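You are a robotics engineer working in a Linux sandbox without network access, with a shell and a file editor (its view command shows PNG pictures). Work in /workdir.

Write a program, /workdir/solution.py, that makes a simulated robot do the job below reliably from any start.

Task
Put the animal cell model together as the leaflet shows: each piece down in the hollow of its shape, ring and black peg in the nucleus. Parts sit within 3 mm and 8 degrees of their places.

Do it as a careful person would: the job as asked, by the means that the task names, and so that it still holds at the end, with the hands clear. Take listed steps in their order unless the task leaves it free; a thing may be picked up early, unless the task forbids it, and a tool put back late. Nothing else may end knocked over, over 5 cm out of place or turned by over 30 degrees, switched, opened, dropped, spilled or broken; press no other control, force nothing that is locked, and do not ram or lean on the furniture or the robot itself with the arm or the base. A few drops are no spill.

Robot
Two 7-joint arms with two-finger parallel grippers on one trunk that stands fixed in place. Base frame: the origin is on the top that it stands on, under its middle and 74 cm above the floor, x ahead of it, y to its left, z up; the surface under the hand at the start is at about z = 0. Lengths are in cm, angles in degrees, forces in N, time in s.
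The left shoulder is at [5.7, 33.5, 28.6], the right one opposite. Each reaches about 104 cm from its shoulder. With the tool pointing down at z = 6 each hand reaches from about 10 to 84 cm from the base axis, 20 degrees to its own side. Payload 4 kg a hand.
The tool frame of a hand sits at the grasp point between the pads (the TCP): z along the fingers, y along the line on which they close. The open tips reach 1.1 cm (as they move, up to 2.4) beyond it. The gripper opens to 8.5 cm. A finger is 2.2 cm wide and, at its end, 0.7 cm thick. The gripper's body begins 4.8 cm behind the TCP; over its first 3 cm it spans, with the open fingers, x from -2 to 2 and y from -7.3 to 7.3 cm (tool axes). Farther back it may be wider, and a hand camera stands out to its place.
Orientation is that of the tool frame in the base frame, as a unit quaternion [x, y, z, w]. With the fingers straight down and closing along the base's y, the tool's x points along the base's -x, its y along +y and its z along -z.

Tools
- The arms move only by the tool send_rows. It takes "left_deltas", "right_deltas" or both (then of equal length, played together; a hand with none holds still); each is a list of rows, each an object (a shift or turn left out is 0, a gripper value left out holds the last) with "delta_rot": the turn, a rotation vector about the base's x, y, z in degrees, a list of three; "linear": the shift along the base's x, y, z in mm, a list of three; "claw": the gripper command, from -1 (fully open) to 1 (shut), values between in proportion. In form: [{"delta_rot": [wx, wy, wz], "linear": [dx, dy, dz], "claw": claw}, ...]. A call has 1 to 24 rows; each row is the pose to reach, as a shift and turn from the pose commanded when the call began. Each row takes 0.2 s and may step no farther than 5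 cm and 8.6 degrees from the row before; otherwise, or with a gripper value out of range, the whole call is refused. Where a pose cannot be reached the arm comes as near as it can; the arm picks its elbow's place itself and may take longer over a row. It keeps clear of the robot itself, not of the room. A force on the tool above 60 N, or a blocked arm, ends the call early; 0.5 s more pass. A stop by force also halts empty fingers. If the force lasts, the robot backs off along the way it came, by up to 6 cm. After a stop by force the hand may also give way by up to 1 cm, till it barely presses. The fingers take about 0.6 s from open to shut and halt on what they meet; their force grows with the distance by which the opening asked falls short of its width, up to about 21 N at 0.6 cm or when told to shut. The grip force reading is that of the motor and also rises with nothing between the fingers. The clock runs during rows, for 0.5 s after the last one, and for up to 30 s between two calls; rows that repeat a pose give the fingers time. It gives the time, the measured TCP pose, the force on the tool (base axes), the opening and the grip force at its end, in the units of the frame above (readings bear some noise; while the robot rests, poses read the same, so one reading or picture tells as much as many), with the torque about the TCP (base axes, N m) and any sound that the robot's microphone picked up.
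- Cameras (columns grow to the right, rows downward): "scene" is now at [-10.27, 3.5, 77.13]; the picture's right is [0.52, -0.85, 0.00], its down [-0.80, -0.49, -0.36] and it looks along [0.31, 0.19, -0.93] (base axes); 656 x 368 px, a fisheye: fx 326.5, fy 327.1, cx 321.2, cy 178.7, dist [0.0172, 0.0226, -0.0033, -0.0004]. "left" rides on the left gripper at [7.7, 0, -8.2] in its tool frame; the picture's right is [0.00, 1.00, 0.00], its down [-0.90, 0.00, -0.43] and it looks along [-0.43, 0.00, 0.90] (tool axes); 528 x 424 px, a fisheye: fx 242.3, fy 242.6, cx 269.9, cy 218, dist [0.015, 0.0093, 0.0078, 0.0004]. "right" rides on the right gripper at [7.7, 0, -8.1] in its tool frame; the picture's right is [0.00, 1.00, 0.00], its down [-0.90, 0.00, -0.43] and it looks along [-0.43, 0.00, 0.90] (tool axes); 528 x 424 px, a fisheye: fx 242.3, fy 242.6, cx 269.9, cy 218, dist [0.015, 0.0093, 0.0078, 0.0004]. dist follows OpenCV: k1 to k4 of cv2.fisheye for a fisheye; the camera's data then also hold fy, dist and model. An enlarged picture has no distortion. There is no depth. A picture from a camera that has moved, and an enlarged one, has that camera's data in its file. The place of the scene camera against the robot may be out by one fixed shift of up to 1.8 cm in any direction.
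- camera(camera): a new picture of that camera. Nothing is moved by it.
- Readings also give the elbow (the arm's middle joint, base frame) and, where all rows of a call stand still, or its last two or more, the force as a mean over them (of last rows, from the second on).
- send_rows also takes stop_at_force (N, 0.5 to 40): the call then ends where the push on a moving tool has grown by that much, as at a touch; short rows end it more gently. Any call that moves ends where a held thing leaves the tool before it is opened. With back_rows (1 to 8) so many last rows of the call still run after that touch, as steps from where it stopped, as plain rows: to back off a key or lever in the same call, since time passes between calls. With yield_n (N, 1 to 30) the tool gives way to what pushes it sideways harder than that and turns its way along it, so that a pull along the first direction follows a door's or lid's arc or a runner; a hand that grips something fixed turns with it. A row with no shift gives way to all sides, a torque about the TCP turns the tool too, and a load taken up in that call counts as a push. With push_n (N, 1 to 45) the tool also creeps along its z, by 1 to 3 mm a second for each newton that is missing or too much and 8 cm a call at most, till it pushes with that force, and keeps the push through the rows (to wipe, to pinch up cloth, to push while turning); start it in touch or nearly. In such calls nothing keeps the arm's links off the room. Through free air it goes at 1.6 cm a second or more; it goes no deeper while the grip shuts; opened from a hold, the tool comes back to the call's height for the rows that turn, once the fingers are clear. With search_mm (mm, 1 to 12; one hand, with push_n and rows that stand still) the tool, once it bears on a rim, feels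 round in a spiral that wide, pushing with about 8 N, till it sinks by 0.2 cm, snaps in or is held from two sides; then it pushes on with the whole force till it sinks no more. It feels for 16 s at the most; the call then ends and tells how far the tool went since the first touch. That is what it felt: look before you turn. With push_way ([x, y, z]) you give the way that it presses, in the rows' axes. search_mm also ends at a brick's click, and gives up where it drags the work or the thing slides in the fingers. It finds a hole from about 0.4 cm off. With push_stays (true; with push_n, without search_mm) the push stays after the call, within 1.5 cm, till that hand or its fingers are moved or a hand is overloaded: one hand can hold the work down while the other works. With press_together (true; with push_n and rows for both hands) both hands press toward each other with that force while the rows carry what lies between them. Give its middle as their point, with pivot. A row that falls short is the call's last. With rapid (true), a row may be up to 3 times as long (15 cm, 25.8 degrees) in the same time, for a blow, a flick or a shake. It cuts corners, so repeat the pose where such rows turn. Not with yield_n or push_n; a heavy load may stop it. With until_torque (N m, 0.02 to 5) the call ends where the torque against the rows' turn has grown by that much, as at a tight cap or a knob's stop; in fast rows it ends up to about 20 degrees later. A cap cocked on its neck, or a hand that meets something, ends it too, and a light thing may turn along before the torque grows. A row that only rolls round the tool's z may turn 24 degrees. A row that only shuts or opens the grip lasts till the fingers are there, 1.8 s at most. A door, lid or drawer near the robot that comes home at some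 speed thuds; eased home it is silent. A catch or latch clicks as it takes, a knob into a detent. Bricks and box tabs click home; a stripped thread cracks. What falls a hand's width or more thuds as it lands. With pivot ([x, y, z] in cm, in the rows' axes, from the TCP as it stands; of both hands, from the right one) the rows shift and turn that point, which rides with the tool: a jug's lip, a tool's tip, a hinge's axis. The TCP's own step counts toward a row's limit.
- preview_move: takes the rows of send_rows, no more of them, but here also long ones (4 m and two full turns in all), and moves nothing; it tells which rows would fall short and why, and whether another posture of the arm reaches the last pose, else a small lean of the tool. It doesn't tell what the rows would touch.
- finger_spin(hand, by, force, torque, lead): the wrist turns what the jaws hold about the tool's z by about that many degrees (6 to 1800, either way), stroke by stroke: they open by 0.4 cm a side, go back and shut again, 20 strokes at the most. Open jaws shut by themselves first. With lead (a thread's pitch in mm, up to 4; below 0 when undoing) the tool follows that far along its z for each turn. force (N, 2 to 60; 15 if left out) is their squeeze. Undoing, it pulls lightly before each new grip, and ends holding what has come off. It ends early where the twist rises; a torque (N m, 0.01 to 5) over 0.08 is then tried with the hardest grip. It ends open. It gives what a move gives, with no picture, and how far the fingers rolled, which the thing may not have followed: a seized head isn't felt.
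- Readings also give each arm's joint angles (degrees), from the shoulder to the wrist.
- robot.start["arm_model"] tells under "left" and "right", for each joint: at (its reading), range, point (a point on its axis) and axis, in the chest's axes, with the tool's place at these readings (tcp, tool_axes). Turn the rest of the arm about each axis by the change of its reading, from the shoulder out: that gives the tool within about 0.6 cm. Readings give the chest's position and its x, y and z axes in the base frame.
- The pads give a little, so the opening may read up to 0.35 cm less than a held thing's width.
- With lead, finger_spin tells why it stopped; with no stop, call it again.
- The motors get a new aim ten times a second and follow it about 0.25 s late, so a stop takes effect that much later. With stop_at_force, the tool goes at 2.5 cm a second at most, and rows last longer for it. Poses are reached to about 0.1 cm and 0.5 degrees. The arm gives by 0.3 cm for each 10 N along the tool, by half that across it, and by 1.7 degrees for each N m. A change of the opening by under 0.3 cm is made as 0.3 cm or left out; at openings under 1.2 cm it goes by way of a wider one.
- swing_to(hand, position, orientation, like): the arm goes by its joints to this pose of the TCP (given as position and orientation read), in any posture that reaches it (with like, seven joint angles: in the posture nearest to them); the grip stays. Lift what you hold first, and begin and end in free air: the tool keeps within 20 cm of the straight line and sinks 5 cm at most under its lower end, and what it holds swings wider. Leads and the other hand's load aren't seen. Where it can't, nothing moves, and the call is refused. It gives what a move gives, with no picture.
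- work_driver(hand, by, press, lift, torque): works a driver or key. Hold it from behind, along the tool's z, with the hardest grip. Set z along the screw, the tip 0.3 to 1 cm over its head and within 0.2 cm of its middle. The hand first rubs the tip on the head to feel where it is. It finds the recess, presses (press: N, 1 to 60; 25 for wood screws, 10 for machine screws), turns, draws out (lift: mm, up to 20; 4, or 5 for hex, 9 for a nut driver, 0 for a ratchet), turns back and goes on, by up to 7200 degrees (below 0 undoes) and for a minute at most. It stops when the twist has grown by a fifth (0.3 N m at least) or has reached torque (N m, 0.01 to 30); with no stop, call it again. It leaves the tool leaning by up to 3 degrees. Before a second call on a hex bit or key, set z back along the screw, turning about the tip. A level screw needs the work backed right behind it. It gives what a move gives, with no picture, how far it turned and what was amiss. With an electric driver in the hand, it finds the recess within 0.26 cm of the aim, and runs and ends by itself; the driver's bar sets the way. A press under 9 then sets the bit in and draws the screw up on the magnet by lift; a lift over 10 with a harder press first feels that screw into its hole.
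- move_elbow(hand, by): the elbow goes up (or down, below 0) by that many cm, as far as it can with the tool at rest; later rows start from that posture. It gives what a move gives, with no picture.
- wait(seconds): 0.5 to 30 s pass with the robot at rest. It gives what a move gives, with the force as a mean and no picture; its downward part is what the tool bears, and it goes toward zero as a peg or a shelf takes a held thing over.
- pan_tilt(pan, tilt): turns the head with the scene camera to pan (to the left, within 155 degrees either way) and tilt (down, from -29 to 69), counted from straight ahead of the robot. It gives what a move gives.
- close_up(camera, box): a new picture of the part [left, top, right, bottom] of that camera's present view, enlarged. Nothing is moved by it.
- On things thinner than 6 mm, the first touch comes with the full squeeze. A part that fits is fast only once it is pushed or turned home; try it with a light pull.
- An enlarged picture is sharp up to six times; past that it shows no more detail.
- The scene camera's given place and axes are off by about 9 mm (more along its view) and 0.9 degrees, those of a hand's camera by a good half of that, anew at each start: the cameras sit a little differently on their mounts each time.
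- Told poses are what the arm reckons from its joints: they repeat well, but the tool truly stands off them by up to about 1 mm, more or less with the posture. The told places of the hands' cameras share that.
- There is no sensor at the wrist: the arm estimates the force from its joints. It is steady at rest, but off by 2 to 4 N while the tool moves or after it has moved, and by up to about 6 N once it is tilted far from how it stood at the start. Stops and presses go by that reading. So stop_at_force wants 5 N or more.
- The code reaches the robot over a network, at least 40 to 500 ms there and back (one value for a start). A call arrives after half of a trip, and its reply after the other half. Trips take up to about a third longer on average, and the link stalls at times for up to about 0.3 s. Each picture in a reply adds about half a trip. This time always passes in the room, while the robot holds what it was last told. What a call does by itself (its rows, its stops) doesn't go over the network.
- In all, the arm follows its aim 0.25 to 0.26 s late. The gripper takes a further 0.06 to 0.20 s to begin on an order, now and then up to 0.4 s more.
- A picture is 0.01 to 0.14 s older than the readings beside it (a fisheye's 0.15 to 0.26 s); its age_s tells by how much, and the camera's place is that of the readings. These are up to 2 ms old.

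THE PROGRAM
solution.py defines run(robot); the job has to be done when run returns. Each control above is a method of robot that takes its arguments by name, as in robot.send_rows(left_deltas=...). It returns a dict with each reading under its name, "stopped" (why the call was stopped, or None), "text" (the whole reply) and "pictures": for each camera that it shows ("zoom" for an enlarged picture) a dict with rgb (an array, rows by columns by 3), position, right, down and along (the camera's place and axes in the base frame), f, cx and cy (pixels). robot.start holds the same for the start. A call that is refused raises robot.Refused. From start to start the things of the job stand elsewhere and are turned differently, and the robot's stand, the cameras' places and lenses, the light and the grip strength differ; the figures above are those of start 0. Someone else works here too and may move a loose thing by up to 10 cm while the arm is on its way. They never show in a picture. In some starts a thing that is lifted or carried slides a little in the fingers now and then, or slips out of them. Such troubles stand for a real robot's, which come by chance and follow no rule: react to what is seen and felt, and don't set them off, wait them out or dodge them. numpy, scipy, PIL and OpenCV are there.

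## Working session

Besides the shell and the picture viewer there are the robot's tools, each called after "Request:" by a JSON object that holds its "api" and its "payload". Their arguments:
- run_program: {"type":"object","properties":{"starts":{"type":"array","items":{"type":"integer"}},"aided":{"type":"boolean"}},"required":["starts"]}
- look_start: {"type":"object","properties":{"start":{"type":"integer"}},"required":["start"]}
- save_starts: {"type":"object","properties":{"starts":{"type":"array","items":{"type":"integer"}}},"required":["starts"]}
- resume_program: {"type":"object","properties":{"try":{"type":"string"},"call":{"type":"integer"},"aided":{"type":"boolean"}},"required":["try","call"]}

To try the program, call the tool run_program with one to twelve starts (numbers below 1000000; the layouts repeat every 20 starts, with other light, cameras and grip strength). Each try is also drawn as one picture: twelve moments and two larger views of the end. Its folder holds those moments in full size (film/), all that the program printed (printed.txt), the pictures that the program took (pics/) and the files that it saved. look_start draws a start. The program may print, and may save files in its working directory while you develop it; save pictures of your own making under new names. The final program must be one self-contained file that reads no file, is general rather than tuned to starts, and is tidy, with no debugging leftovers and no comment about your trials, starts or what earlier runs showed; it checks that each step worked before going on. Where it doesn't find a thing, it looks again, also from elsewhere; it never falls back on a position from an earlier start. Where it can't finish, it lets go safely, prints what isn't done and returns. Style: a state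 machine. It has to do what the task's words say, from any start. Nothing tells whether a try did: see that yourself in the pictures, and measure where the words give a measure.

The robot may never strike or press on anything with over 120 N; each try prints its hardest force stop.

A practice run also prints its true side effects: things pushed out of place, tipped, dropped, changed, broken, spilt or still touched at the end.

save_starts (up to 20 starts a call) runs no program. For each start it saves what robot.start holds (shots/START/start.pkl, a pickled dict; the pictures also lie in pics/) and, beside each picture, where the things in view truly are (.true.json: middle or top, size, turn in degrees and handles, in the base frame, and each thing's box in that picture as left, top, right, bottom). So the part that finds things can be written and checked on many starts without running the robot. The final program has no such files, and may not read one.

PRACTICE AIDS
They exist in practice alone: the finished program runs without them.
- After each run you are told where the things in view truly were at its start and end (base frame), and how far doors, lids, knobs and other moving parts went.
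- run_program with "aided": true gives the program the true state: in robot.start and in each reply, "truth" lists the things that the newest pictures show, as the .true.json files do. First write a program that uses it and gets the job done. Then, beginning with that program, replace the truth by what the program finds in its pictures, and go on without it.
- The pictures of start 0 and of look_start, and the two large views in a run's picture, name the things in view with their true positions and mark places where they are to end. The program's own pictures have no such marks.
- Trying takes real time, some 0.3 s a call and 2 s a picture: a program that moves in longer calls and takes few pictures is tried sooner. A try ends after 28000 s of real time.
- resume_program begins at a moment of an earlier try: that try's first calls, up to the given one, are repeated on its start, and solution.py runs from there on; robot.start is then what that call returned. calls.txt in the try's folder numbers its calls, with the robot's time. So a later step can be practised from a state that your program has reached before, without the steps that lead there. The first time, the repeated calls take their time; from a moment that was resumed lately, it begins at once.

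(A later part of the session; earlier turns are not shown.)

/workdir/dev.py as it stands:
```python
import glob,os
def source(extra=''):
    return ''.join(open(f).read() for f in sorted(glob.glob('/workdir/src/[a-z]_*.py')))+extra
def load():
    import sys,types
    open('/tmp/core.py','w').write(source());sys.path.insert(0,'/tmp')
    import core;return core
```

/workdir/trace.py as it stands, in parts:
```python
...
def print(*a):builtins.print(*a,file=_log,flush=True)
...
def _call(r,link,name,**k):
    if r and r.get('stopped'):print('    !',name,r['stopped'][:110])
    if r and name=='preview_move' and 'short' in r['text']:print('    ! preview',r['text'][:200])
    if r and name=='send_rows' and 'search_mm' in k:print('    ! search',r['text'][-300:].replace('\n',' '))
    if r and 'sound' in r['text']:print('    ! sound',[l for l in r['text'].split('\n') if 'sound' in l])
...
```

```bash
cd /workdir && cat > lg.py <<'E'
import sys,re,glob
# usage: lg.py run pattern [maxblocks] [from clock] [to clock]  prints state blocks whose header matches; previews are condensed
blocks=[];cur=[];pv={}
for l in open(sorted(glob.glob(f'/workdir/runs/*{sys.argv[1]}/log.txt'))[-1]):
    l=l.rstrip()
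    if l.startswith('    ! preview'):
        m=re.search(r'\(row \d+: ([^;(]*)',l);k=m.group(1)[:40] if m else l[14:60];pv[k]=pv.get(k,0)+1;continue
    if l.startswith('    body') and float(re.search(r' s([\d.]+)',l).group(1))>.7 and '-b' not in sys.argv:continue
    if 'changed by as much' in l:continue
    head=re.match(r'\d+ [lr] ',l)
    if head and pv:cur.append('    ! previews '+str(pv));pv={}
    cur.append(re.sub(r' cpu0\.\d','',l)[:190])
    if head:blocks.append(cur);cur=[]
if cur:blocks.append(cur)
a=[int(x) for x in sys.argv[3:] if x!='-b']+[999,0,1e9][len([x for x in sys.argv[3:] if x!='-b']):]
n=0
for b in blocks:
    m=re.match(r'\d+',b[-1]);t=int(m.group()) if m else 1e8
    if re.search(sys.argv[2],b[-1]) and a[1]<=t<=a[2]:
        print('\n'.join(b));n+=1
        if n>=a[0]:break
E
python3 lg.py 010_start18 'rough' 70
```

```text
276 l rough  choose->INSPECT [40.0, 51.0, 2.0]
    fit [50, 51] q0.81 [42.06, 51.16, 1.96] lean 0
282 l rough  inspect->PLAN cpu1.2
287 r rough  plan->INSPECT
    fit [52, 53] q0.78 [42.11, 51.08, 1.96] lean 0
297 r rough  inspect->PLAN cpu1.2
297 r rough  plan->GRASP SPOT [42.0, -38.0] tilt 40/40 w2.65 +1.7/1.2 c22.7
    refit [54] rough  q0.83 n148 [0.05, -0.02, 0.0] [0.0, 0.0, 0.0]
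    feel True [0.02, 0.03, 0.02] F [2.0, 0.2, 0.1] w 4.4
    grip 0 -> 2.49 24.7
    ! send_rows stopped in row 5 (right hand): the held thing left the tool; the commanded pose is now the measured one
308 r rough  grasp->DROPPED
The rough reticulum slipped from the fingers.
    grip 3.09 -> 3.08 0.0
314 r rough  dropped->CHOOSE
321 l rough  choose->INSPECT [40.0, 51.0, 2.0]
    fit [56, 57] q0.74 [42.17, 51.07, 1.97] lean 0
328 l rough  inspect->PLAN cpu1.2
332 r rough  plan->INSPECT
    fit [58, 59] q0.82 [42.23, 50.99, 1.92] lean 0
342 r rough  inspect->PLAN cpu1.4
342 r rough  plan->CHOOSE
351 l rough  choose->INSPECT [40.0, 51.0, 1.0]
    fit [60, 61] q0.80 [42.21, 51.06, 1.96] lean 0
357 l rough  inspect->PLAN cpu1.2
361 r rough  plan->INSPECT
    fit [62, 63] q0.60 [42.21, 51.12, 2.01] lean 0
372 r rough  inspect->PLAN cpu1.4
372 r rough  plan->CHOOSE
380 l rough  choose->INSPECT [40.0, 51.0, 1.0]
    fit [64, 65] q0.80 [42.24, 51.06, 2.06] lean 0
386 l rough  inspect->PLAN cpu1.2
390 r rough  plan->INSPECT
    fit [66, 67] q0.74 [42.24, 51.01, 2.04] lean 0
400 r rough  inspect->PLAN cpu1.0
400 r rough  plan->CHOOSE
891 l rough  choose->INSPECT [40.0, 51.0, 3.0]
    fit [152, 153] q0.79 [42.2, 51.06, 1.93] lean 0
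897 l rough  inspect->PLAN
902 r rough  plan->INSPECT cpu1.0
    ! no view right [40.0, 51.0, 1.0]
910 r rough  inspect->CHOOSE
917 l rough  choose->INSPECT [40.0, 51.0, 2.0]
    fit [155, 156] q0.81 [42.22, 51.08, 1.88] lean 0
922 l rough  inspect->PLAN cpu1.0
926 r rough  plan->INSPECT
    ! no view right [40.0, 52.0, 1.0]
936 r rough  inspect->CHOOSE
944 l rough  choose->INSPECT [41.0, 51.0, 2.0]
    fit [159, 160] q0.84 [42.21, 51.06, 1.91] lean 0
949 l rough  inspect->PLAN cpu1.1
954 r rough  plan->INSPECT
    ! no view right [40.0, 51.0, 1.0]
961 r rough  inspect->CHOOSE
961 r rough  choose->REVIEW
    body [162] [0.06, 0.12, -0.0] 0.3 s0.58 n324
    refit [163] nucleu q0.56 n144 [-0.04, -0.03, 0.0] [0.0, 0.0, -0.0]
    refit [163] nucleu q0.56 n144 [-0.04, -0.03, 0.0] [0.0, 0.0, -0.0]
    refit [163] chroma q0.67 n108 [-0.02, -0.06, 0.0] [0.0, 0.0, -0.0]
    refit [163] chroma q0.67 n108 [-0.02, -0.06, 0.0] [0.0, 0.0, -0.0]
    refit [163] black  q0.33 n46 [-0.02, -0.03, 0.0] [0.0, 0.0, -0.0]
    refit [163] black  q0.32 n46 [-0.02, -0.03, 0.0] [0.0, 0.0, -0.0]
    refit [164, 165] black  q0.43 n75 [0.07, -0.13, 0.02] [-2.9, -2.3, 0.0]
    refit [164, 165] black  q0.43 n75 [0.06, -0.11, 0.0] [-2.5, -2.1, 0.0]
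    refit [163] centro q0.50 n57 [-0.02, 0.05, 0.0] [0.0, -0.0, 5.0]
    refit [163] centro q0.49 n57 [-0.03, 0.06, 0.0] [0.0, -0.0, 5.1]
    refit [166, 167] centro q0.63 n133 [-0.04, 0.03, -0.0] [-1.3, 3.4, -0.1]
    refit [166, 167] centro q0.64 n133 [-0.04, 0.03, -0.0] [-1.3, 3.4, -0.1]
    refit [163] mitoch q0.55 n49 [0.03, -0.05, 0.0] [-0.0, -0.0, 0.9]
    refit [163] mitoch q0.55 n49 [0.03, -0.05, 0.0] [-0.0, -0.0, 1.0]
    refit [163] lysoso q0.79 n42 [0.01, -0.05, -0.0] [0.0, -0.0, 0.0]
    refit [163] lysoso q0.78 n43 [0.01, -0.05, -0.0] [0.0, -0.0, 0.0]
    refit [163] vacuol q0.69 n53 [-0.07, 0.02, 0.0] [-0.0, -0.0, 0.4]
    refit [163] vacuol q0.69 n53 [-0.07, 0.02, 0.0] [-0.0, -0.0, 0.4]
    refit [168] smooth q0.60 n105 [0.01, 0.06, -0.0] [0.0, -0.0, 0.8]
    refit [168] smooth q0.60 n105 [0.01, 0.06, -0.0] [0.0, -0.0, 0.8]
    refit [168] golgi  q0.54 n75 [-0.07, 0.09, -0.0] [0.0, -0.0, -0.1]
    refit [168] golgi  q0.54 n75 [-0.07, 0.09, -0.0] [0.0, -0.0, -0.1]
    refit [169, 170] golgi  q0.62 n159 [-0.0, 0.08, -0.02] [-1.8, -1.1, -0.4]
    refit [169, 170] golgi  q0.63 n154 [0.07, 0.05, 0.06] [-3.2, -4.9, 0.1]
    refit [168] mitoch q0.63 n50 [-0.02, 0.03, 0.0] [0.0, -0.0, -0.2]
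    refit [168] mitoch q0.64 n50 [-0.02, 0.03, 0.0] [0.0, -0.0, -0.2]
    refit [168] mitoch q0.47 n72 [0.03, -0.0, 0.0] [-0.0, 0.0, -0.5]
    refit [168] mitoch q0.40 n72 [0.04, -0.0, 0.0] [-0.0, 0.0, -0.2]
    refit [171, 172] mitoch q0.52 n118 [0.04, -0.14, -0.27] [-2.0, -2.7, 0.9]
    refit [171, 172] mitoch q0.47 n127 [0.02, 0.0, -0.01] [-0.1, 1.1, -0.5]
    refit [168] lysoso q0.70 n38 [-0.1, 0.03, -0.0] [0.0, 0.0, 0.0]
    refit [168] lysoso q0.70 n38 [-0.1, 0.03, -0.0] [0.0, 0.0, 0.0]
    refit [168] peroxi q0.66 n44 [-0.02, 0.07, 0.0] [0.0, -0.0, 0.6]
    refit [168] peroxi q0.66 n44 [-0.02, 0.07, 0.0] [0.0, -0.0, 0.6]
997 r rough  review->CHOOSE cpu2.9
1002 l rough  choose->INSPECT [40.0, 51.0, 2.0]
    fit [173, 174] q0.79 [42.21, 51.06, 1.88] lean 0
1007 l rough  inspect->PLAN
1014 r rough  plan->INSPECT
    ! no view right [40.0, 51.0, 1.0]
1021 r rough  inspect->CHOOSE
1028 l rough  choose->INSPECT [40.0, 51.0, 2.0]
    fit [176, 177] q0.77 [42.21, 51.08, 1.92] lean 0
1034 l rough  inspect->PLAN
1038 r rough  plan->INSPECT
    ! no view right [40.0, 51.0, 1.0]
1046 r rough  inspect->CHOOSE
1054 l rough  choose->INSPECT [40.0, 51.0, 2.0]
    fit [179, 180] q0.83 [42.21, 51.09, 1.89] lean 0
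1059 l rough  inspect->PLAN cpu1.0
1064 r rough  plan->INSPECT
    ! no view right [40.0, 51.0, 1.0]
1071 r rough  inspect->CHOOSE
1078 l rough  choose->INSPECT [40.0, 51.0, 2.0]
    fit [182, 183] q0.73 [42.24, 51.07, 1.86] lean 0
1084 l rough  inspect->PLAN
1090 r rough  plan->INSPECT
1090 r rough  inspect->CHOOSE
1090 r rough  choose->REVIEW
    body [184] [0.05, -0.23, -0.0] 0.3 s0.60 n334
    refit [185] nucleu q0.54 n122 [-0.01, -0.04, 0.0] [0.0, -0.0, -0.0]
    refit [185] nucleu q0.55 n122 [-0.01, -0.04, 0.0] [0.0, -0.0, 0.0]
    refit [186, 187] nucleu q0.68 n272 [-0.05, -0.02, 0.02] [-0.1, -1.4, 0.0]
    refit [186, 187] nucleu q0.68 n272 [-0.05, -0.02, 0.02] [-0.1, -1.3, 0.0]
    refit [185] chroma q0.40 n108 [0.09, -0.03, -0.0] [0.0, -0.0, 0.0]
    refit [185] chroma q0.41 n108 [0.09, -0.03, -0.0] [0.0, -0.0, 0.0]
    refit [188, 189] chroma q0.68 n191 [-0.02, -0.07, 0.08] [-2.1, -2.0, 0.0]
    refit [188, 189] chroma q0.68 n191 [-0.02, -0.07, 0.08] [-2.2, -2.0, 0.0]
    refit [185] black  q0.41 n39 [0.0, -0.04, -0.0] [0.0, 0.0, -0.0]
    refit [185] black  q0.41 n39 [0.0, -0.04, -0.0] [0.0, 0.0, 0.0]
    refit [190, 191] black  q0.51 n82 [-0.02, 0.0, -0.04] [1.3, -0.1, -0.0]
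    refit [190, 191] black  q0.41 n83 [-0.04, -0.05, -0.03] [-0.8, 0.8, -0.0]
    refit [185] centro q0.45 n47 [-0.07, 0.08, 0.0] [-0.0, 0.0, -5.5]
    refit [185] centro q0.43 n45 [-0.07, 0.09, 0.0] [-0.0, 0.0, -5.7]
    refit [192, 193] centro q0.64 n130 [-0.05, 0.04, 0.03] [-1.3, 3.2, -0.3]
    refit [192, 193] centro q0.65 n131 [-0.05, 0.04, 0.03] [-1.3, 3.2, -0.3]
    refit [185] mitoch q0.40 n48 [0.14, 0.11, 0.0] [-0.0, -0.0, 1.6]
    refit [185] mitoch q0.43 n51 [0.14, 0.11, 0.0] [-0.0, -0.0, 1.3]
    refit [194, 195] mitoch q0.74 n142 [0.08, -0.02, -0.02] [0.7, -2.5, 0.4]
    refit [194, 195] mitoch q0.74 n142 [0.08, -0.02, -0.02] [0.7, -2.5, 0.4]
    refit [185] lysoso q0.76 n43 [0.0, -0.06, 0.0] [-0.0, 0.0, 0.0]
    refit [185] lysoso q0.76 n43 [0.0, -0.06, 0.0] [-0.0, 0.0, 0.0]
    refit [185] vacuol q0.66 n64 [-0.06, -0.0, 0.0] [-0.0, -0.0, 1.8]
    refit [185] vacuol q0.65 n64 [-0.06, -0.0, 0.0] [-0.0, -0.0, 1.8]
    refit [196] smooth q0.56 n106 [0.01, 0.03, 0.0] [-0.0, 0.0, 0.2]
    refit [196] smooth q0.56 n106 [0.01, 0.03, 0.0] [-0.0, 0.0, 0.2]
    refit [196] golgi  q0.60 n144 [-0.0, 0.14, 0.0] [0.0, 0.0, 0.4]
    refit [196] golgi  q0.61 n143 [-0.01, 0.13, 0.0] [0.0, 0.0, 0.3]
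    refit [196] mitoch q0.60 n49 [0.01, 0.02, 0.0] [0.0, 0.0, -0.2]
    refit [196] mitoch q0.60 n49 [0.01, 0.02, 0.0] [0.0, 0.0, -0.2]
    refit [196] mitoch q0.70 n71 [0.05, -0.01, 0.0] [-0.0, 0.0, -0.1]
    refit [196] mitoch q0.70 n71 [0.05, -0.01, 0.0] [-0.0, 0.0, -0.1]
    refit [196] lysoso q0.64 n36 [-0.09, 0.01, -0.0] [0.0, 0.0, -0.0]
    refit [196] lysoso q0.64 n36 [-0.09, 0.01, -0.0] [0.0, 0.0, -0.0]
    refit [196] peroxi q0.51 n39 [-0.03, 0.06, 0.0] [0.0, -0.0, 0.5]
    refit [196] peroxi q0.51 n41 [-0.03, 0.06, 0.0] [0.0, -0.0, 0.9]
    refit [197, 198] peroxi q0.76 n87 [-0.04, 0.05, 0.05] [-0.3, -0.1, 0.1]
    refit [197, 198] peroxi q0.74 n90 [-0.04, 0.05, 0.05] [-0.3, -0.1, -0.1]
1141 r rough  review->CHOOSE cpu3.6
1141 r rough  choose->SEEK
1148 r rough  seek->CHOOSE
1148 r rough  choose->SEEK
1188 r rough  seek->CHOOSE cpu5.3
1189 l rough  choose->INSPECT [40.0, 51.0, 2.0]
    fit [225, 226] q0.83 [42.2, 51.05, 1.94] lean 0
1195 l rough  inspect->PLAN cpu1.0
1201 r rough  plan->INSPECT
    fit [227, 228] q0.53 [42.24, 51.03, 1.93] lean 0
    fit [227, 228, 229] q0.63 [42.23, 51.01, 1.94] lean 0
1214 r rough  inspect->PLAN cpu2.5
1214 r rough  plan->GRASP SPOT [32.0, -14.0] tilt 40/40 w2.65 +1.7/1.2 c18.6
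    refit [230] rough  q0.85 n147 [-0.01, -0.04, 0.0] [-0.0, -0.0, -0.3]
    feel True [-0.02, -0.0, 0.01] F [0.2, -0.9, -2.7] w 4.31
    grip 0 -> 2.49 24.9
1226 r rough  grasp->CARRY
1233 r rough  carry->SET_DOWN
    held 231 rough  q0.77 n117 [-0.0, -0.11, -0.05] [1.0, 3.2, -1.3]
    feel True [0.02, 0.02, -0.07] F [-1.0, 0.0, -1.1] w 2.44
    feel False [0.04, 0.0, 0.52] F [-0.7, 0.5, 0.0] w 2.44
    grip 3.85 -> 3.87 0.0
1242 r rough  set_down->INSPECT
    fit [232, 233] q0.79 [31.85, -14.45, 2.03] lean 0
1249 r rough  inspect->PLAN cpu1.5
1249 r rough  plan->GRASP slot [17.0, 18.0] tilt 0/0 w2.33 +1.7/0.7 c5.5
    refit [234] rough  q0.88 n159 [0.01, -0.02, 0.0] [-0.0, 0.0, -0.3]
    feel True [0.04, 0.03, -0.0] F [0.1, -0.3, -1.6] w 4.05
    grip 0 -> 2.31 24.7
1261 r rough  grasp->CARRY
1265 r rough  carry->ALIGN
```

```bash
cd /workdir && ls && wc -l src/* && cat mk.py ed.py lg.py trace.py
```

```text
ba.py
cal0.pkl
cal0.py
collect.py
data.py
dev.py
e1.py
ed.py
fit0.py
geo1.pkl
geo1.py
geo2.py
geo3.py
kin0.py
lg.py
m.py
mk.py
mont.py
pics
rec.py
runs
shots
solution.py
src
start0
t1.py
t2.py
t3.py
t4.py
t5.py
t6.py
t_body.py
t_cal.py
t_col.py
t_col2.py
t_dbg.py
t_fit.py
t_g.py
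t_grip.py
t_leaf.py
t_ov.py
t_plan.py
t_res.py
t_slots.py
t_sv.py
tab.py
tab.txt
trace.py
v
xlib.py
   229 src/a_geom.py
   195 src/b_model.py
   373 src/c_view.py
   246 src/d_pieces.py
   240 src/f_scene.py
   321 src/g_arm.py
   239 src/h_plan.py
   487 src/i_job.py
  2330 total
import dev,sys
open('/workdir/solution.py','w').write(dev.source('' if 'final' in sys.argv else open('/workdir/trace.py').read()))
def sub(fn,a,b,n=1):
    fn='/workdir/src/'+fn;s=open(fn).read();assert a in s,(fn,a);open(fn,'w').write(s.replace(a,b,n))
def between(fn,a,b,new):
    fn='/workdir/src/'+fn;s=open(fn).read();i=s.index(a);j=s.index(b,i) if b else len(s);open(fn,'w').write(s[:i]+new+s[j:])
import sys,re,glob
# usage: lg.py run pattern [maxblocks] [from clock] [to clock]  prints state blocks whose header matches; previews are condensed
blocks=[];cur=[];pv={}
for l in open(sorted(glob.glob(f'/workdir/runs/*{sys.argv[1]}/log.txt'))[-1]):
    l=l.rstrip()
    if l.startswith('    ! preview'):
        m=re.search(r'\(row \d+: ([^;(]*)',l);k=m.group(1)[:40] if m else l[14:60];pv[k]=pv.get(k,0)+1;continue
    if l.startswith('    body') and float(re.search(r' s([\d.]+)',l).group(1))>.7 and '-b' not in sys.argv:continue
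    if 'changed by as much' in l:continue
    head=re.match(r'\d+ [lr] ',l)
    if head and pv:cur.append('    ! previews '+str(pv));pv={}
    cur.append(re.sub(r' cpu0\.\d','',l)[:190])
    if head:blocks.append(cur);cur=[]
if cur:blocks.append(cur)
a=[int(x) for x in sys.argv[3:] if x!='-b']+[999,0,1e9][len([x for x in sys.argv[3:] if x!='-b']):]
n=0
for b in blocks:
    m=re.match(r'\d+',b[-1]);t=int(m.group()) if m else 1e8
    if re.search(sys.argv[2],b[-1]) and a[1]<=t<=a[2]:
        print('\n'.join(b));n+=1
        if n>=a[0]:break


# ======== development tracing ========
import pickle,time,traceback,builtins
_log=open('log.txt','w');_REC=[];_J=[None];_notes=[]
def print(*a):builtins.print(*a,file=_log,flush=True)
_KN={'model nucleus':NUCLEUS,'chromatin ring':RING,'model nucleolus':PEG,'rough reticulum':ROUGH,'smooth reticulum':SMOOTH,'golgi body':GOLGI,'model centrosome':CENTROSOME,'model mitochondrion':MITOCHONDRION,'model lysosome':LYSOSOME,'model vacuole':VACUOLE,'model peroxisome':PEROXISOME}
def _r(a,n=2):return np.round(np.array(a,float),n).tolist()
def _truth(link):
    t=link.readings.get('truth') or []
    if isinstance(t,dict): t=[x for v in t.values() for x in (v if isinstance(v,list) else [])]
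    return t
def _wrap(obj,name,after):
    f=getattr(obj,name) if not isinstance(obj,dict) else obj[name]
    def g(*a,**k):
        r=f(*a,**k);after(r,*a,**k);return r
    if isinstance(obj,dict):obj[name]=g
    else:setattr(obj,name,g)
def _call(r,link,name,**k):
    if r and r.get('stopped'):print('    !',name,r['stopped'][:110])
    if r and name=='preview_move' and 'short' in r['text']:print('    ! preview',r['text'][:200])
    if r and name=='send_rows' and 'search_mm' in k:print('    ! search',r['text'][-300:].replace('\n',' '))
    if r and 'sound' in r['text']:print('    ! sound',[l for l in r['text'].split('\n') if 'sound' in l])
_wrap(Link,'call',_call)
def _pic(v,arm,point,half):
    if v is None:return
    j=_J[0];v.number=len(_REC);sc=j.scene
    _REC.append(dict(picture={k:x for k,x in v.picture.items() if k!='rgb'},png=cv2.imencode('.png',v.rgb)[1],tool=v.tool,opening=v.opening,side=arm.side,camera=(arm.camera.correction,arm.camera.gains),state=j.state,kind=j.kind and j.kind.name,point=point,body=sc.body,leaflet=sc.leaflet,seated={(s.kind.name,s.index):p for s,p in sc.seated.items()},in_hand=j.in_hand,truth=_truth(arm.link),clock=arm.link.readings['clock']))
_wrap(Arm,'picture',_pic)
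_wrap(Arm,'look',lambda v,arm,sc,p,*a,**k:v or print('    ! no view',arm.side,_r(p,0)))
_wrap(Arm,'go',lambda r,arm,*a,**k:r or print('    ! go failed',arm.side,_r(arm.tool[:3,3],1),_r(a[1][:3,3],1),arm.reading('joint angles')))
_wrap(Arm,'go_home',lambda r,arm,*a,**k:r or print('    ! home failed',arm.side))
_wrap(globals(),'fit_piece',lambda f,b,*a:print('    fit',[x.view.number for x in b],f'q{f.quality:.2f}',_r(f.pose[:3,3]),f'lean {lean_of(f.pose):.0f}'))
_wrap(globals(),'calibrate',lambda r,s:print('    cal',len(s),_r(difference(r[0].correction,np.eye(4))*([1]*3+[57.3]*3)),_r(r[1][:3,3]),f'{yaw_of(r[1]):.1f} e{r[2]:.3f}',_r(r[0].gains)))
_wrap(globals(),'search_leaflet',lambda r,v:print('    leaflet',_r(r[0][:2,3],1),f'{r[1]:.2f}'))
_wrap(globals(),'refine_body',lambda r,v,p,*a,**k:print('    body',[getattr(x,'number','') for x in v],_r(r.pose[:3,3]-p[:3,3]),f'{wrapped(yaw_of(r.pose)-yaw_of(p)):.1f} s{r.quality:.2f} n{r.count}'))
def _rp(f,views,kind,pose,*a,**k):
    if 'leeway' in k and k['leeway'][0]!=3 and 'axes' not in k:
        d=difference(f.pose,pose);ax=k.get('axes',np.eye(3));print('    refit',[v.number for v in views],kind.name[:6],f'q{f.quality:.2f} n{f.count}',_r(d[:3]@ax),_r(np.degrees(d[3:]@ax),1))
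_wrap(globals(),'refine_piece',_rp)
def _rh(f,v,kind,pose,sol):
    d=difference(f.pose,pose);ax=v.tool[:3,:3];print('    held',v.number,kind.name[:6],f'q{f.quality:.2f} n{f.count}',_r(d[:3]@ax),_r(np.degrees(d[3:]@ax),1))
_wrap(globals(),'refine_held',_rh)
def _feel(r,arm,goal,*a,**k):print('    feel',r,_r(arm.tool[:3,3]-goal[:3,3]),'F',arm.reading('force'),'w',arm.opening)
_wrap(Arm,'feel',_feel)
_wrap(Arm,'grip',lambda r,arm,o:print('    grip',round(o,2),'->',arm.opening,arm.reading('grip_force')))
def _state(name):
    f=getattr(Job,name)
    def g(j):
        _J[0]=j;j.state=name;t=time.process_time();r=f(j);m=j.move
        more=''
        if name=='plan' and r is State.GRASP:
            tl=lambda T:round(np.degrees(np.arcsin(T[2,0])))
            more=f"{'slot' if m.goal.slot else 'SPOT'} {_r(m.goal.pose[:2,3],0)} tilt {tl(m.pose@m.hold.tool)}/{tl(m.goal.pose@m.hold.tool)} w{m.hold.width:.2f} +{m.opening-m.hold.width:.1f}/{m.release-m.hold.width:.1f} c{m.cost:.1f}"
        if name=='choose' and r is State.INSPECT:more=str(_r(j.point,0))
        print(f"{j.arm.link.readings['clock']:.0f} {j.arm.side[0]} {j.kind.name[:6] if j.kind else ''} {name}->{r.name} cpu{time.process_time()-t:.1f}",more)
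        usual={'start':'FIND_BODY','find_body':'CALIBRATE','calibrate':'SURVEY','survey':'CHOOSE CALIBRATE','choose':'INSPECT REVIEW','inspect':'PLAN','plan':'GRASP','grasp':'CARRY','carry':'ALIGN','align':'INSERT','insert':'CHECK','check':'CHOOSE','review':'PARK','park':'DONE'}
        if r.name not in usual.get(name,''):_notes.append(f"{j.kind.name[:4] if j.kind else ''}:{name[:5]}>{r.name[:5]}")
        if j.arm.link.readings['clock']>LIMIT:raise TimeoutError
        return r
    setattr(Job,name,g)
for _s in State:
    if _s is not State.DONE:_state(_s.name.lower())
LIMIT=1300
def run(robot):
    t0=time.time();j=Job(robot)
    try:j.run()
    except Exception:
        print(traceback.format_exc());builtins.print(traceback.format_exc()[-400:])
    pickle.dump(_REC,open('rec.pkl','wb'))
    builtins.print(len(j.scene.seated),'seated; clock',round(j.arm.link.readings['clock']),'real',round(time.time()-t0),' '.join(_notes)[:500])
```

```bash
cd /workdir && cat src/a_geom.py src/b_model.py
```

```text
"""Assemble the animal cell model in the order of its leaflet.

Lengths are in cm. A pose is a 4 x 4 matrix in the base frame unless its name says otherwise.
"""
from collections import Counter
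from dataclasses import dataclass, field
from enum import Enum, auto
from functools import cached_property, lru_cache, partial

import cv2
import numpy as np
from scipy import ndimage
from scipy.interpolate import CubicSpline
from scipy.optimize import least_squares
from scipy.spatial.transform import Rotation

# ---------------------------------------------------------------------------------------------
# Rigid motions
# ---------------------------------------------------------------------------------------------

X_AXIS, Y_AXIS, Z_AXIS = np.eye(3)


def unit(v):
    v = np.asarray(v, float)
    return v / np.maximum(np.linalg.norm(v, axis=-1, keepdims=True), 1e-12)


def turn(axis, degrees):
    return cv2.Rodrigues(unit(axis) * np.radians(degrees))[0]


def rotation_vector(matrix):
    return cv2.Rodrigues(np.ascontiguousarray(matrix))[0].ravel()


def angle_between(a, b):
    return float(np.degrees(np.arccos(np.clip(unit(a) @ unit(b), -1, 1))))


def shortest_turn(a, b):
    """The rotation that takes direction a to direction b."""
    axis = np.cross(a, b)
    if np.linalg.norm(axis) < 1e-9:
        axis = np.cross(a, X_AXIS if abs(a[0]) < 0.9 else Y_AXIS)
    return turn(axis, angle_between(a, b))


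def make_pose(rotation=np.eye(3), position=(0, 0, 0)):
    pose = np.eye(4)
    pose[:3, :3], pose[:3, 3] = rotation, position
    return pose


def flat_pose(x, y, z, yaw):
    return make_pose(turn(Z_AXIS, yaw), (x, y, z))


def inverse(pose):
    return make_pose(pose[:3, :3].T, -pose[:3, :3].T @ pose[:3, 3])


def apply(pose, points):
    return np.asarray(points) @ pose[:3, :3].T + pose[:3, 3]


def shifted(pose, shift):
    return make_pose(pose[:3, :3], pose[:3, 3] + shift)


def nudged(pose, step):
    """The pose shifted by step[:3] and turned about its own origin by step[3:] (radians)."""
    return make_pose(cv2.Rodrigues(np.array(step[3:], float))[0] @ pose[:3, :3], pose[:3, 3] + step[:3])


def difference(pose, origin):
    """The step with which nudged() takes origin to pose."""
    return np.r_[pose[:3, 3] - origin[:3, 3], rotation_vector(pose[:3, :3] @ origin[:3, :3].T)]


def yaw_of(pose):
    return float(np.degrees(np.arctan2(pose[1, 0], pose[0, 0])))


def lean_of(pose):
    return angle_between(pose[:3, 2], Z_AXIS)


def wrapped(degrees):
    return (degrees + 180) % 360 - 180


def at_height(points, z):
    return np.c_[points, np.broadcast_to(z, len(points))]


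# ---------------------------------------------------------------------------------------------
# Outlines and solids
# ---------------------------------------------------------------------------------------------

def oval(a, b, count=48):
    t = np.linspace(0, 2 * np.pi, count, endpoint=False)
    return np.c_[a * np.cos(t), b * np.sin(t)]


def bent_bar(radius, half_angle, half_width):
    """A bar with round ends along an arc through the origin, about the centre (0, -radius)."""
    half = np.radians(half_angle)
    arc = np.linspace(-half, half, int(radius * half * 5) + 2)
    cap = np.linspace(0, np.pi, 14)[1:-1]
    way = lambda t: np.c_[np.sin(t), np.cos(t)]
    parts = [(radius + half_width) * way(arc),
             radius * way(arc[-1:]) + half_width * way(half + cap),
             (radius - half_width) * way(arc[::-1]),
             radius * way(arc[:1]) + half_width * way(np.pi - half + cap)]
    return np.vstack(parts)[::-1] - (0, radius)


def mirrored(half):
    """Completes an anticlockwise outline from its half at positive x."""
    half = np.array(half, float)
    return np.vstack([half, (half[half[:, 0] > 0] * (-1, 1))[::-1]])


class Outline:
    """An anticlockwise polygon, cut into short sides, with a table of signed distances."""
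    CELL = 0.025
    BORDER = 1.0

    def __init__(self, corners, side=0.25):
        corners = np.array(corners, float)
        self.points = np.vstack([
            np.linspace(a, b, int(np.ceil(np.linalg.norm(b - a) / side)), endpoint=False)
            for a, b in zip(corners, np.roll(corners, -1, 0))])
        following = np.roll(self.points, -1, 0)
        self.middles = (self.points + following) / 2
        self.tangents = unit(following - self.points)
        self.normals = self.tangents[:, ::-1] * (1, -1)
        self.origin = corners.min(0) - self.BORDER
        size = ((corners.max(0) + self.BORDER - self.origin) / self.CELL).astype(int) + 1
        inside = np.zeros(size[::-1], np.uint8)
        cv2.fillPoly(inside, [np.round((corners - self.origin) / self.CELL * 16).astype(np.int32)], 1, shift=4)
        inward = cv2.distanceTransform(inside, cv2.DIST_L2, cv2.DIST_MASK_PRECISE)
        outward = cv2.distanceTransform(1 - inside, cv2.DIST_L2, cv2.DIST_MASK_PRECISE)
        self.table = np.where(inside > 0, 1 - inward, outward) * self.CELL

    def distance(self, points):
        cells = (points[..., :2] - self.origin) / self.CELL
        nearest = np.clip(cells, 0, np.array(self.table.shape[::-1]) - 1)
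        index = (nearest + 0.5).astype(int)
        beyond = np.linalg.norm(cells - nearest, axis=-1) * self.CELL
        return self.table[index[..., 1], index[..., 0]] + 0.7 * beyond


class Prism:
    """A piece's solid: an outline drawn up along z and chamfered, with the origin at half height.

    A bore is given by the radius of its lip and by its depth.
    """
    FOOT_CHAMFER = 0.12

    def __init__(self, corners, height, chamfer, bore=None):
        self.outline = outline = Outline(corners)
        self.height, self.chamfer, self.bore = height, chamfer, bore
        half, foot = height / 2, self.FOOT_CHAMFER
        self.radius = float(np.hypot(np.linalg.norm(outline.points, axis=1).max(), half))
        self.thickness = min(height, -2 * float(outline.table.min()))
        levels = [(foot, -half), (0, foot - half), (0, half - chamfer), (chamfer, half)]
        wall, up = at_height(outline.normals, 0), np.tile(Z_AXIS, (len(outline.normals), 1))
        faces = [-up, unit(wall - up), wall, unit(wall + up), up]
        edges, hull = [], []
        for k, (inset, z) in enumerate(levels):
            ring = outline.middles - inset * outline.normals
            keep = outline.distance(ring) < 0.03 - inset
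            hull.append(at_height(ring if inset else outline.points, z)[keep])
            edges.append([part[keep] for part in (at_height(ring, z), at_height(outline.tangents, 0),
                                                  faces[k], faces[k + 1])])
        for z in np.arange(0.3 - half, half - chamfer - 0.05, 0.25):
            edges.append([at_height(outline.points, z), up, np.roll(wall, 1, 0), wall])
        if bore:
            way = oval(1, 1, 28)
            out, along = at_height(way, 0), at_height(way[:, ::-1] * (-1, 1), 0)
            ends = (1, -1) if bore[1] >= height else (1,)
            for end in ends:
                face = np.tile(end * Z_AXIS, (len(way), 1))
                edges.append([at_height(way * bore[0], end * half), along, face, unit(face - out)])
        self.hull = np.vstack(hull)
        self.points, self.tangents, self.face_a, self.face_b = (np.vstack(part) for part in zip(*edges))
        self.sharp = (self.face_a * self.face_b).sum(1) < 0.8
        self.surface = np.vstack([self.hull[::2], at_height(outline.points[::2], 0)])

    def distance(self, points):
        """Roughly the signed distance of points, given in the piece's frame, from its surface."""
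        side, z, half = self.outline.distance(points), points[..., 2], self.height / 2
        end = np.abs(z) - half
        bevel = (side + end + np.where(z > 0, self.chamfer, self.FOOT_CHAMFER)) * 0.707
        result = np.maximum(np.maximum(side, end), bevel)
        if self.bore:
            radial = self.bore[0] - 0.08 - np.linalg.norm(points[..., :2], axis=-1)
            floor = z - (half - self.bore[1]) if self.bore[1] < self.height else np.inf
            result = np.maximum(result, np.minimum(radial, floor))
        return result

    def edges_from(self, eye, creases=True):
        """The edges that an eye (in the piece's frame) sees: indices, and which are silhouette."""
        sight = unit(eye - self.points)
        a, b = (sight * self.face_a).sum(1), (sight * self.face_b).sum(1)
        contour = a * b < 0
        crease = creases & self.sharp & (a > 0.15) & (b > 0.15)
        index = np.flatnonzero(contour | crease)
        steps = np.arange(0.25, 2 * self.radius, 0.35)[:, None]
        rays = sight[index, None] * steps
        seen = self.distance(self.points[index, None] + rays).min(1) > -0.04
        free = self.distance(self.points[index, None] - rays).min(1) > -0.04
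        silhouette = contour[index] & free
        keep = seen & (silhouette | creases)
        return index[keep], silhouette[keep]

    @cached_property
    def rests(self):
        """The directions, in the piece's frame, that point up when it lies still on one of its sides."""
        ups = oval(1, 1, 180)
        middle = np.argwhere(self.outline.table < 0).mean(0)[::-1] * Outline.CELL + self.outline.origin
        height = ((middle - self.outline.points) @ ups.T).max(0)
        lowest = height <= ndimage.minimum_filter1d(height, 15, mode="wrap") + 0.004
        return at_height(ups[lowest], 0)

    def lowest(self, pose):
        return float(apply(pose, self.hull)[:, 2].min())


# ---------------------------------------------------------------------------------------------
# The kit: its pieces, and the body with their hollows
# ---------------------------------------------------------------------------------------------

@dataclass(eq=False)
class Kind:
    """One sort of piece.

    tint: the range of its hue in degrees, and its least saturation at the ends and in the middle of that
    range; none for the black and the white piece.
    symmetry: in how many turns about its axis it fits its hollow (0: in any).
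    grips: where to pinch it, as (x, y, direction of closing in degrees); none for round pieces.
    hollows: (x, y, turn in degrees) in the body's frame. host: the kind whose bore takes it instead.
    """
    name: str
    solid: Prism
    tint: tuple
    symmetry: int
    hollows: tuple = ()
    grips: tuple = ()
    host: "Kind" = None
    marked: bool = False
    reversible: bool = False

    @property
    def count(self):
        return len(self.hollows) or 1


SMOOTH_OUTLINE = [
    (2.35, -1.38), (2.32, -1.1), (2.21, -0.9), (1.72, -0.27), (1.65, -0.06), (1.7, 0.14), (2.23, 0.93),
    (2.33, 1.18), (2.34, 1.42), (2.22, 1.73), (2.0, 1.93), (1.71, 2.02), (1.46, 2.0), (1.26, 1.9),
    (1.08, 1.73), (0.7, 1.19), (0.46, 1.0), (0.2, 0.93), (-0.5, 1.1), (-1.65, 1.09), (-1.98, 1.0),
    (-2.24, 0.78), (-2.35, 0.4), (-2.26, 0.04), (-2.03, -0.2), (-1.7, -0.31), (-0.59, -0.32),
    (0.01, -0.53), (0.22, -0.69), (1.12, -1.77), (1.38, -1.96), (1.71, -2.02), (2.0, -1.94), (2.24, -1.7)]
GOLGI_OUTLINE = mirrored([
    (0, -1.47), (0.4, -1.5), (0.97, -1.62), (1.2, -1.57), (1.35, -1.46), (1.55, -1.13), (1.82, -0.89),
    (2.02, -0.58), (2.3, -0.34), (2.52, -0.01), (2.79, 0.24), (2.89, 0.5), (2.83, 0.76), (2.68, 0.92),
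    (2.07, 1.24), (1.55, 1.41), (0.92, 1.55), (0.35, 1.62)])
CENTROSOME_OUTLINE = [(-1.3, -1.3), (1.3, -1.3), (1.5, -1.1), (1.5, 1.1), (1.3, 1.3), (0.4, 1.3), (0.2, 1.1),
                      (0.2, 0), (-1.3, 0), (-1.5, -0.2), (-1.5, -1.1)]

NUCLEUS = Kind("nucleus", Prism(oval(2.8, 2.8, 64), 2.4, 0.15, bore=(2.19, 0.8)), (252, 300, 0.3, 0.3), 0,
               hollows=((-1.78, 0.57, 0),))
RING = Kind("chromatin ring", Prism(oval(2, 2), 1.9, 0.12, bore=(0.99, 1.9)), (250, 345, 0.075, 0.075), 0,
            host=NUCLEUS, reversible=True)
PEG = Kind("black peg", Prism(oval(0.8, 0.8, 32), 3.2, 0.12), (), 0, host=RING, reversible=True)
ROUGH = Kind("rough reticulum", Prism(bent_bar(5.6, 54.9, 1.1), 2.6, 0.2), (200, 238, 0.3, 0.3), 1,
             hollows=((-4.63, 5.38, 30.6),), grips=((0, 0, 90), (1.45, -0.19, 75), (-1.45, -0.19, 105)), marked=True)
SMOOTH = Kind("smooth reticulum", Prism(SMOOTH_OUTLINE, 2.6, 0.2), (152, 195, 0.3, 0.24), 1,
              hollows=((5.11, 5.32, 0.3),), grips=((-1.6, 0.39, 90), (1.64, 0, 90), (0, 0.2, 171)), marked=True)
GOLGI = Kind("golgi body", Prism(GOLGI_OUTLINE, 2.6, 0.2), (39, 68, 0.5, 0.36), 1,
             hollows=((5.47, -0.94, -99.4),), grips=((0, 0, 90), (0, 0.5, 0)), marked=True)
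CENTROSOME = Kind("centrosome", Prism(CENTROSOME_OUTLINE, 2.6, 0.2), (-8, 11, 0.6, 0.36), 1,
                  hollows=((-3.92, -5.82, 15.6),), grips=((0, -0.65, 0), (0.85, 0, 90), (0, 0, 43)), marked=True)
MITOCHONDRION = Kind("mitochondrion", Prism(bent_bar(3.6, 21.3, 0.95), 2.6, 0.2), (12, 30, 0.62, 0.35), 1,
                     hollows=((10.71, 1.74, -64.4), (1.53, -7.7, 185.6), (-11.86, -1.57, 100.7)),
                     grips=((0, 0, 90), (0, -0.25, 0)), marked=True)
LYSOSOME = Kind("lysosome", Prism(oval(1.05, 1.05, 32), 2.6, 0.4), (98, 142, 0.31, 0.31), 0,
                hollows=((10.69, -3.5, 0), (-9.94, 5.08, 0)))
VACUOLE = Kind("vacuole", Prism(oval(1.875, 1.25), 2.6, 0.2), (), 2,
               hollows=((-8.72, -5.82, -34.2),), grips=((0, 0, 90), (0, 0, 0)))
PEROXISOME = Kind("peroxisome", Prism(oval(1.25, 1.25, 6), 2.6, 0.2), (315, 352, 0.3, 0.3), 6,
                  hollows=((6.91, -6.24, 10.6),), grips=((0, 0, 30), (0, 0, 90), (0, 0, 150)), marked=True)
LEAFLET_ORDER = (NUCLEUS, RING, PEG, ROUGH, SMOOTH, GOLGI, CENTROSOME, MITOCHONDRION, LYSOSOME,
                 VACUOLE, PEROXISOME)

BOARD_TOP = 0.6


class Body:
    """The oval cell body. Its frame has its origin on the table under its middle."""
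    TOP, FLOOR = 3.3, 2.4
    LIP, PLAY, RIM = 0.19, 0.11, 0.48
    radius = 16.0
    RADII = [14.45, 13.84, 12.83, 11.95, 11.33, 10.9, 10.58, 10.36, 10.23, 10.2, 10.3, 10.56, 11.0, 11.63,
             12.44, 13.31, 13.99, 14.32, 14.49, 14.7, 14.66, 14.08, 13.13, 12.15, 11.35, 10.79, 10.47, 10.34,
             10.38, 10.56, 10.86, 11.28, 11.83, 12.55, 13.42, 14.23]

    def __init__(self):
        radius = CubicSpline(np.linspace(0, 2 * np.pi, 37), self.RADII + self.RADII[:1], bc_type="periodic")
        t = np.linspace(0, 2 * np.pi, 160, endpoint=False)
        self.plate = Outline(radius(t)[:, None] * oval(1, 1, len(t)), side=1.0)
        points, outward = [self.plate.middles], [self.plate.normals]
        cell = self.plate.CELL
        grid = np.dstack(np.meshgrid(*(np.arange(n) for n in self.plate.table.shape[::-1])))
        self.hollow_table = np.full(self.plate.table.shape, 1.0, np.float32)
        for kind in LEAFLET_ORDER:
            outline = kind.solid.outline
            for x, y, yaw in kind.hollows:
                rotation = turn(Z_AXIS, yaw)[:2, :2]
                lip = outline.middles + self.LIP * outline.normals
                keep = np.flatnonzero(outline.distance(lip) > self.LIP - 0.03)[::2]
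                points.append(lip[keep] @ rotation.T + (x, y))
                outward.append(-outline.normals[keep] @ rotation.T)
                low, high = ((f(points[-1], 0) - self.plate.origin) / cell for f in (np.min, np.max))
                part = np.s_[max(int(low[1]) - 25, 0):int(high[1]) + 25, max(int(low[0]) - 25, 0):int(high[0]) + 25]
                local = (grid[part] * cell + self.plate.origin - (x, y)) @ rotation
                self.hollow_table[part] = np.minimum(self.hollow_table[part], outline.distance(local))
        self.edge_points = at_height(np.vstack(points), self.TOP)
        self.edge_outward = at_height(np.vstack(outward), 0)
        self.on_lip = np.arange(len(self.edge_points)) >= len(self.plate.middles)

    def from_hollows(self, points):
        """The signed distance from the outlines of the pieces in their places, up to about 0.5 cm."""
        cells = ((points[..., :2] - self.plate.origin) / self.plate.CELL + 0.5).astype(int)
        cells = np.clip(cells, 0, np.array(self.hollow_table.shape[::-1]) - 1)
        return self.hollow_table[cells[..., 1], cells[..., 0]]

    def distance(self, points):
        z = points[..., 2]
        block = np.maximum(self.plate.distance(points) - self.RIM, z - self.TOP)
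        return np.maximum(block, np.minimum(self.PLAY - self.from_hollows(points), z - self.FLOOR))


BODY = Body()


class Leaflet:
    """The leaflet on its stand. Its frame: origin at the middle of its front edge, x toward its back."""
    WIDTH, HEIGHT, RUN = 42.0, 26.5, 14.6

    @classmethod
    def on_face(cls, across, up):
        """Points on its face, so far to the left of its middle and up from its front edge."""
        return np.outer(across, Y_AXIS) + np.outer(up, unit((cls.RUN, 0, cls.HEIGHT)))

    @classmethod
    def distance(cls, points):
        x, y, z = np.moveaxis(points, -1, 0)
        front = (cls.RUN * z - cls.HEIGHT * x) / np.hypot(cls.RUN, cls.HEIGHT)
        return np.maximum.reduce([front, np.abs(y) - cls.WIDTH / 2, z - cls.HEIGHT, x - 20, -x])


def box_points(low, high, spacing):
    """Points on the surface of a box."""
    axes = [np.linspace(a, b, int(np.ceil((b - a) / spacing)) + 1) for a, b in zip(low, high)]
    points = np.stack(np.meshgrid(*axes), -1).reshape(-1, 3)
    return points[(np.isclose(points, low) | np.isclose(points, high)).any(1)]


class Gripper:
    """The hand as boxes in its tool frame, for an opening in cm."""
    FULL = 8.5
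    PAD_HALF_WIDTH, PAD_LENGTH = 1.1, 3.75

    @staticmethod
    def reach(opening):
        """How far the finger tips stand beyond the tool's origin."""
        return float(np.sqrt(5.75 ** 2 - (opening / 2 - 0.56) ** 2) - 3.32)

    @classmethod
    def finger_boxes(cls, opening):
        tip, y = cls.reach(opening), opening / 2
        boxes = np.array([
            [(-1.1, y, tip - 3.75), (1.1, y + 0.75, tip)],
            [(-0.7, y, tip - 3.75), (0.7, y + 1.1, tip - 0.62)],
            [(-0.7, y, tip - 3.75), (0.7, y + 1.3, tip - 0.95)],
            [(-1.4, y, tip - 5.8), (1.4, y + 2.0, tip - 3.3)],
            [(-1.4, y, tip - 5.8), (1.4, y + 3.1, tip - 4.2)],
            [(-2.0, 0.5, -9.5), (2.0, max(6.8, y + 3.1), tip - 5.2)]])
        other = np.sort(boxes * (1, -1, 1), axis=1)
        return np.vstack([boxes, other])

    PALM_BOXES = np.array([
        [(-3.8, -4.3, -14.0), (3.8, 4.3, -6.2)],
        [(-4.7, -4.7, -32.0), (4.7, 4.7, -14.0)],
        [(-6.0, -3.8, -15.0), (-3.0, 3.8, -8.4)],
        [(3.0, -2.4, -14.5), (10.2, 2.4, -8.2)],
        [(3.0, -4.8, -26.0), (8.5, 4.8, -17.0)]])

    HULL = np.vstack([box_points(*box, 4.0) for box in PALM_BOXES]
                     + [box_points((-2, -7.3, -8), (2, 7.3, -1.5), 3.0), box_points((-1.1, -5, -1.5), (1.1, 5, 1.2), 2.5),
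                        box_points((-1.1, -2.5, 1.2), (1.1, 2.5, 2.4), 2.5)])

    @classmethod
    @lru_cache(maxsize=None)
    def points(cls, opening):
        """Points on the hand's surface, and how much room each wants beyond that of the pads."""
        spacing = [0.45, 0.8, 0.8, 1.2, 1.2, 2.0] * 2 + [2.0, 3.0, 2.0, 2.0, 3.0]
        room = [0, 0, 0, 0.1, 0.1, 0.3] * 2 + [0.5] * 5
        boxes = np.vstack([cls.finger_boxes(opening), cls.PALM_BOXES])
        parts = [box_points(*box, step) for box, step in zip(boxes, spacing)]
        return np.vstack(parts), np.repeat(room, [len(part) for part in parts])

    @classmethod
    def hides(cls, eye, points, opening, margin=0.1):
        """Whether the hand stands between an eye and these points, all in the tool frame."""
        boxes = np.vstack([cls.finger_boxes(opening), cls.PALM_BOXES[:1]])
        ray = (points - eye)[:, None, :] + 1e-9
        a, b = (boxes[:, 0] - margin - eye) / ray, (boxes[:, 1] + margin - eye) / ray
        enter, leave = np.minimum(a, b).max(2), np.maximum(a, b).min(2)
        return ((enter < leave) & (enter < 1) & (leave > 0)).any(1)
```

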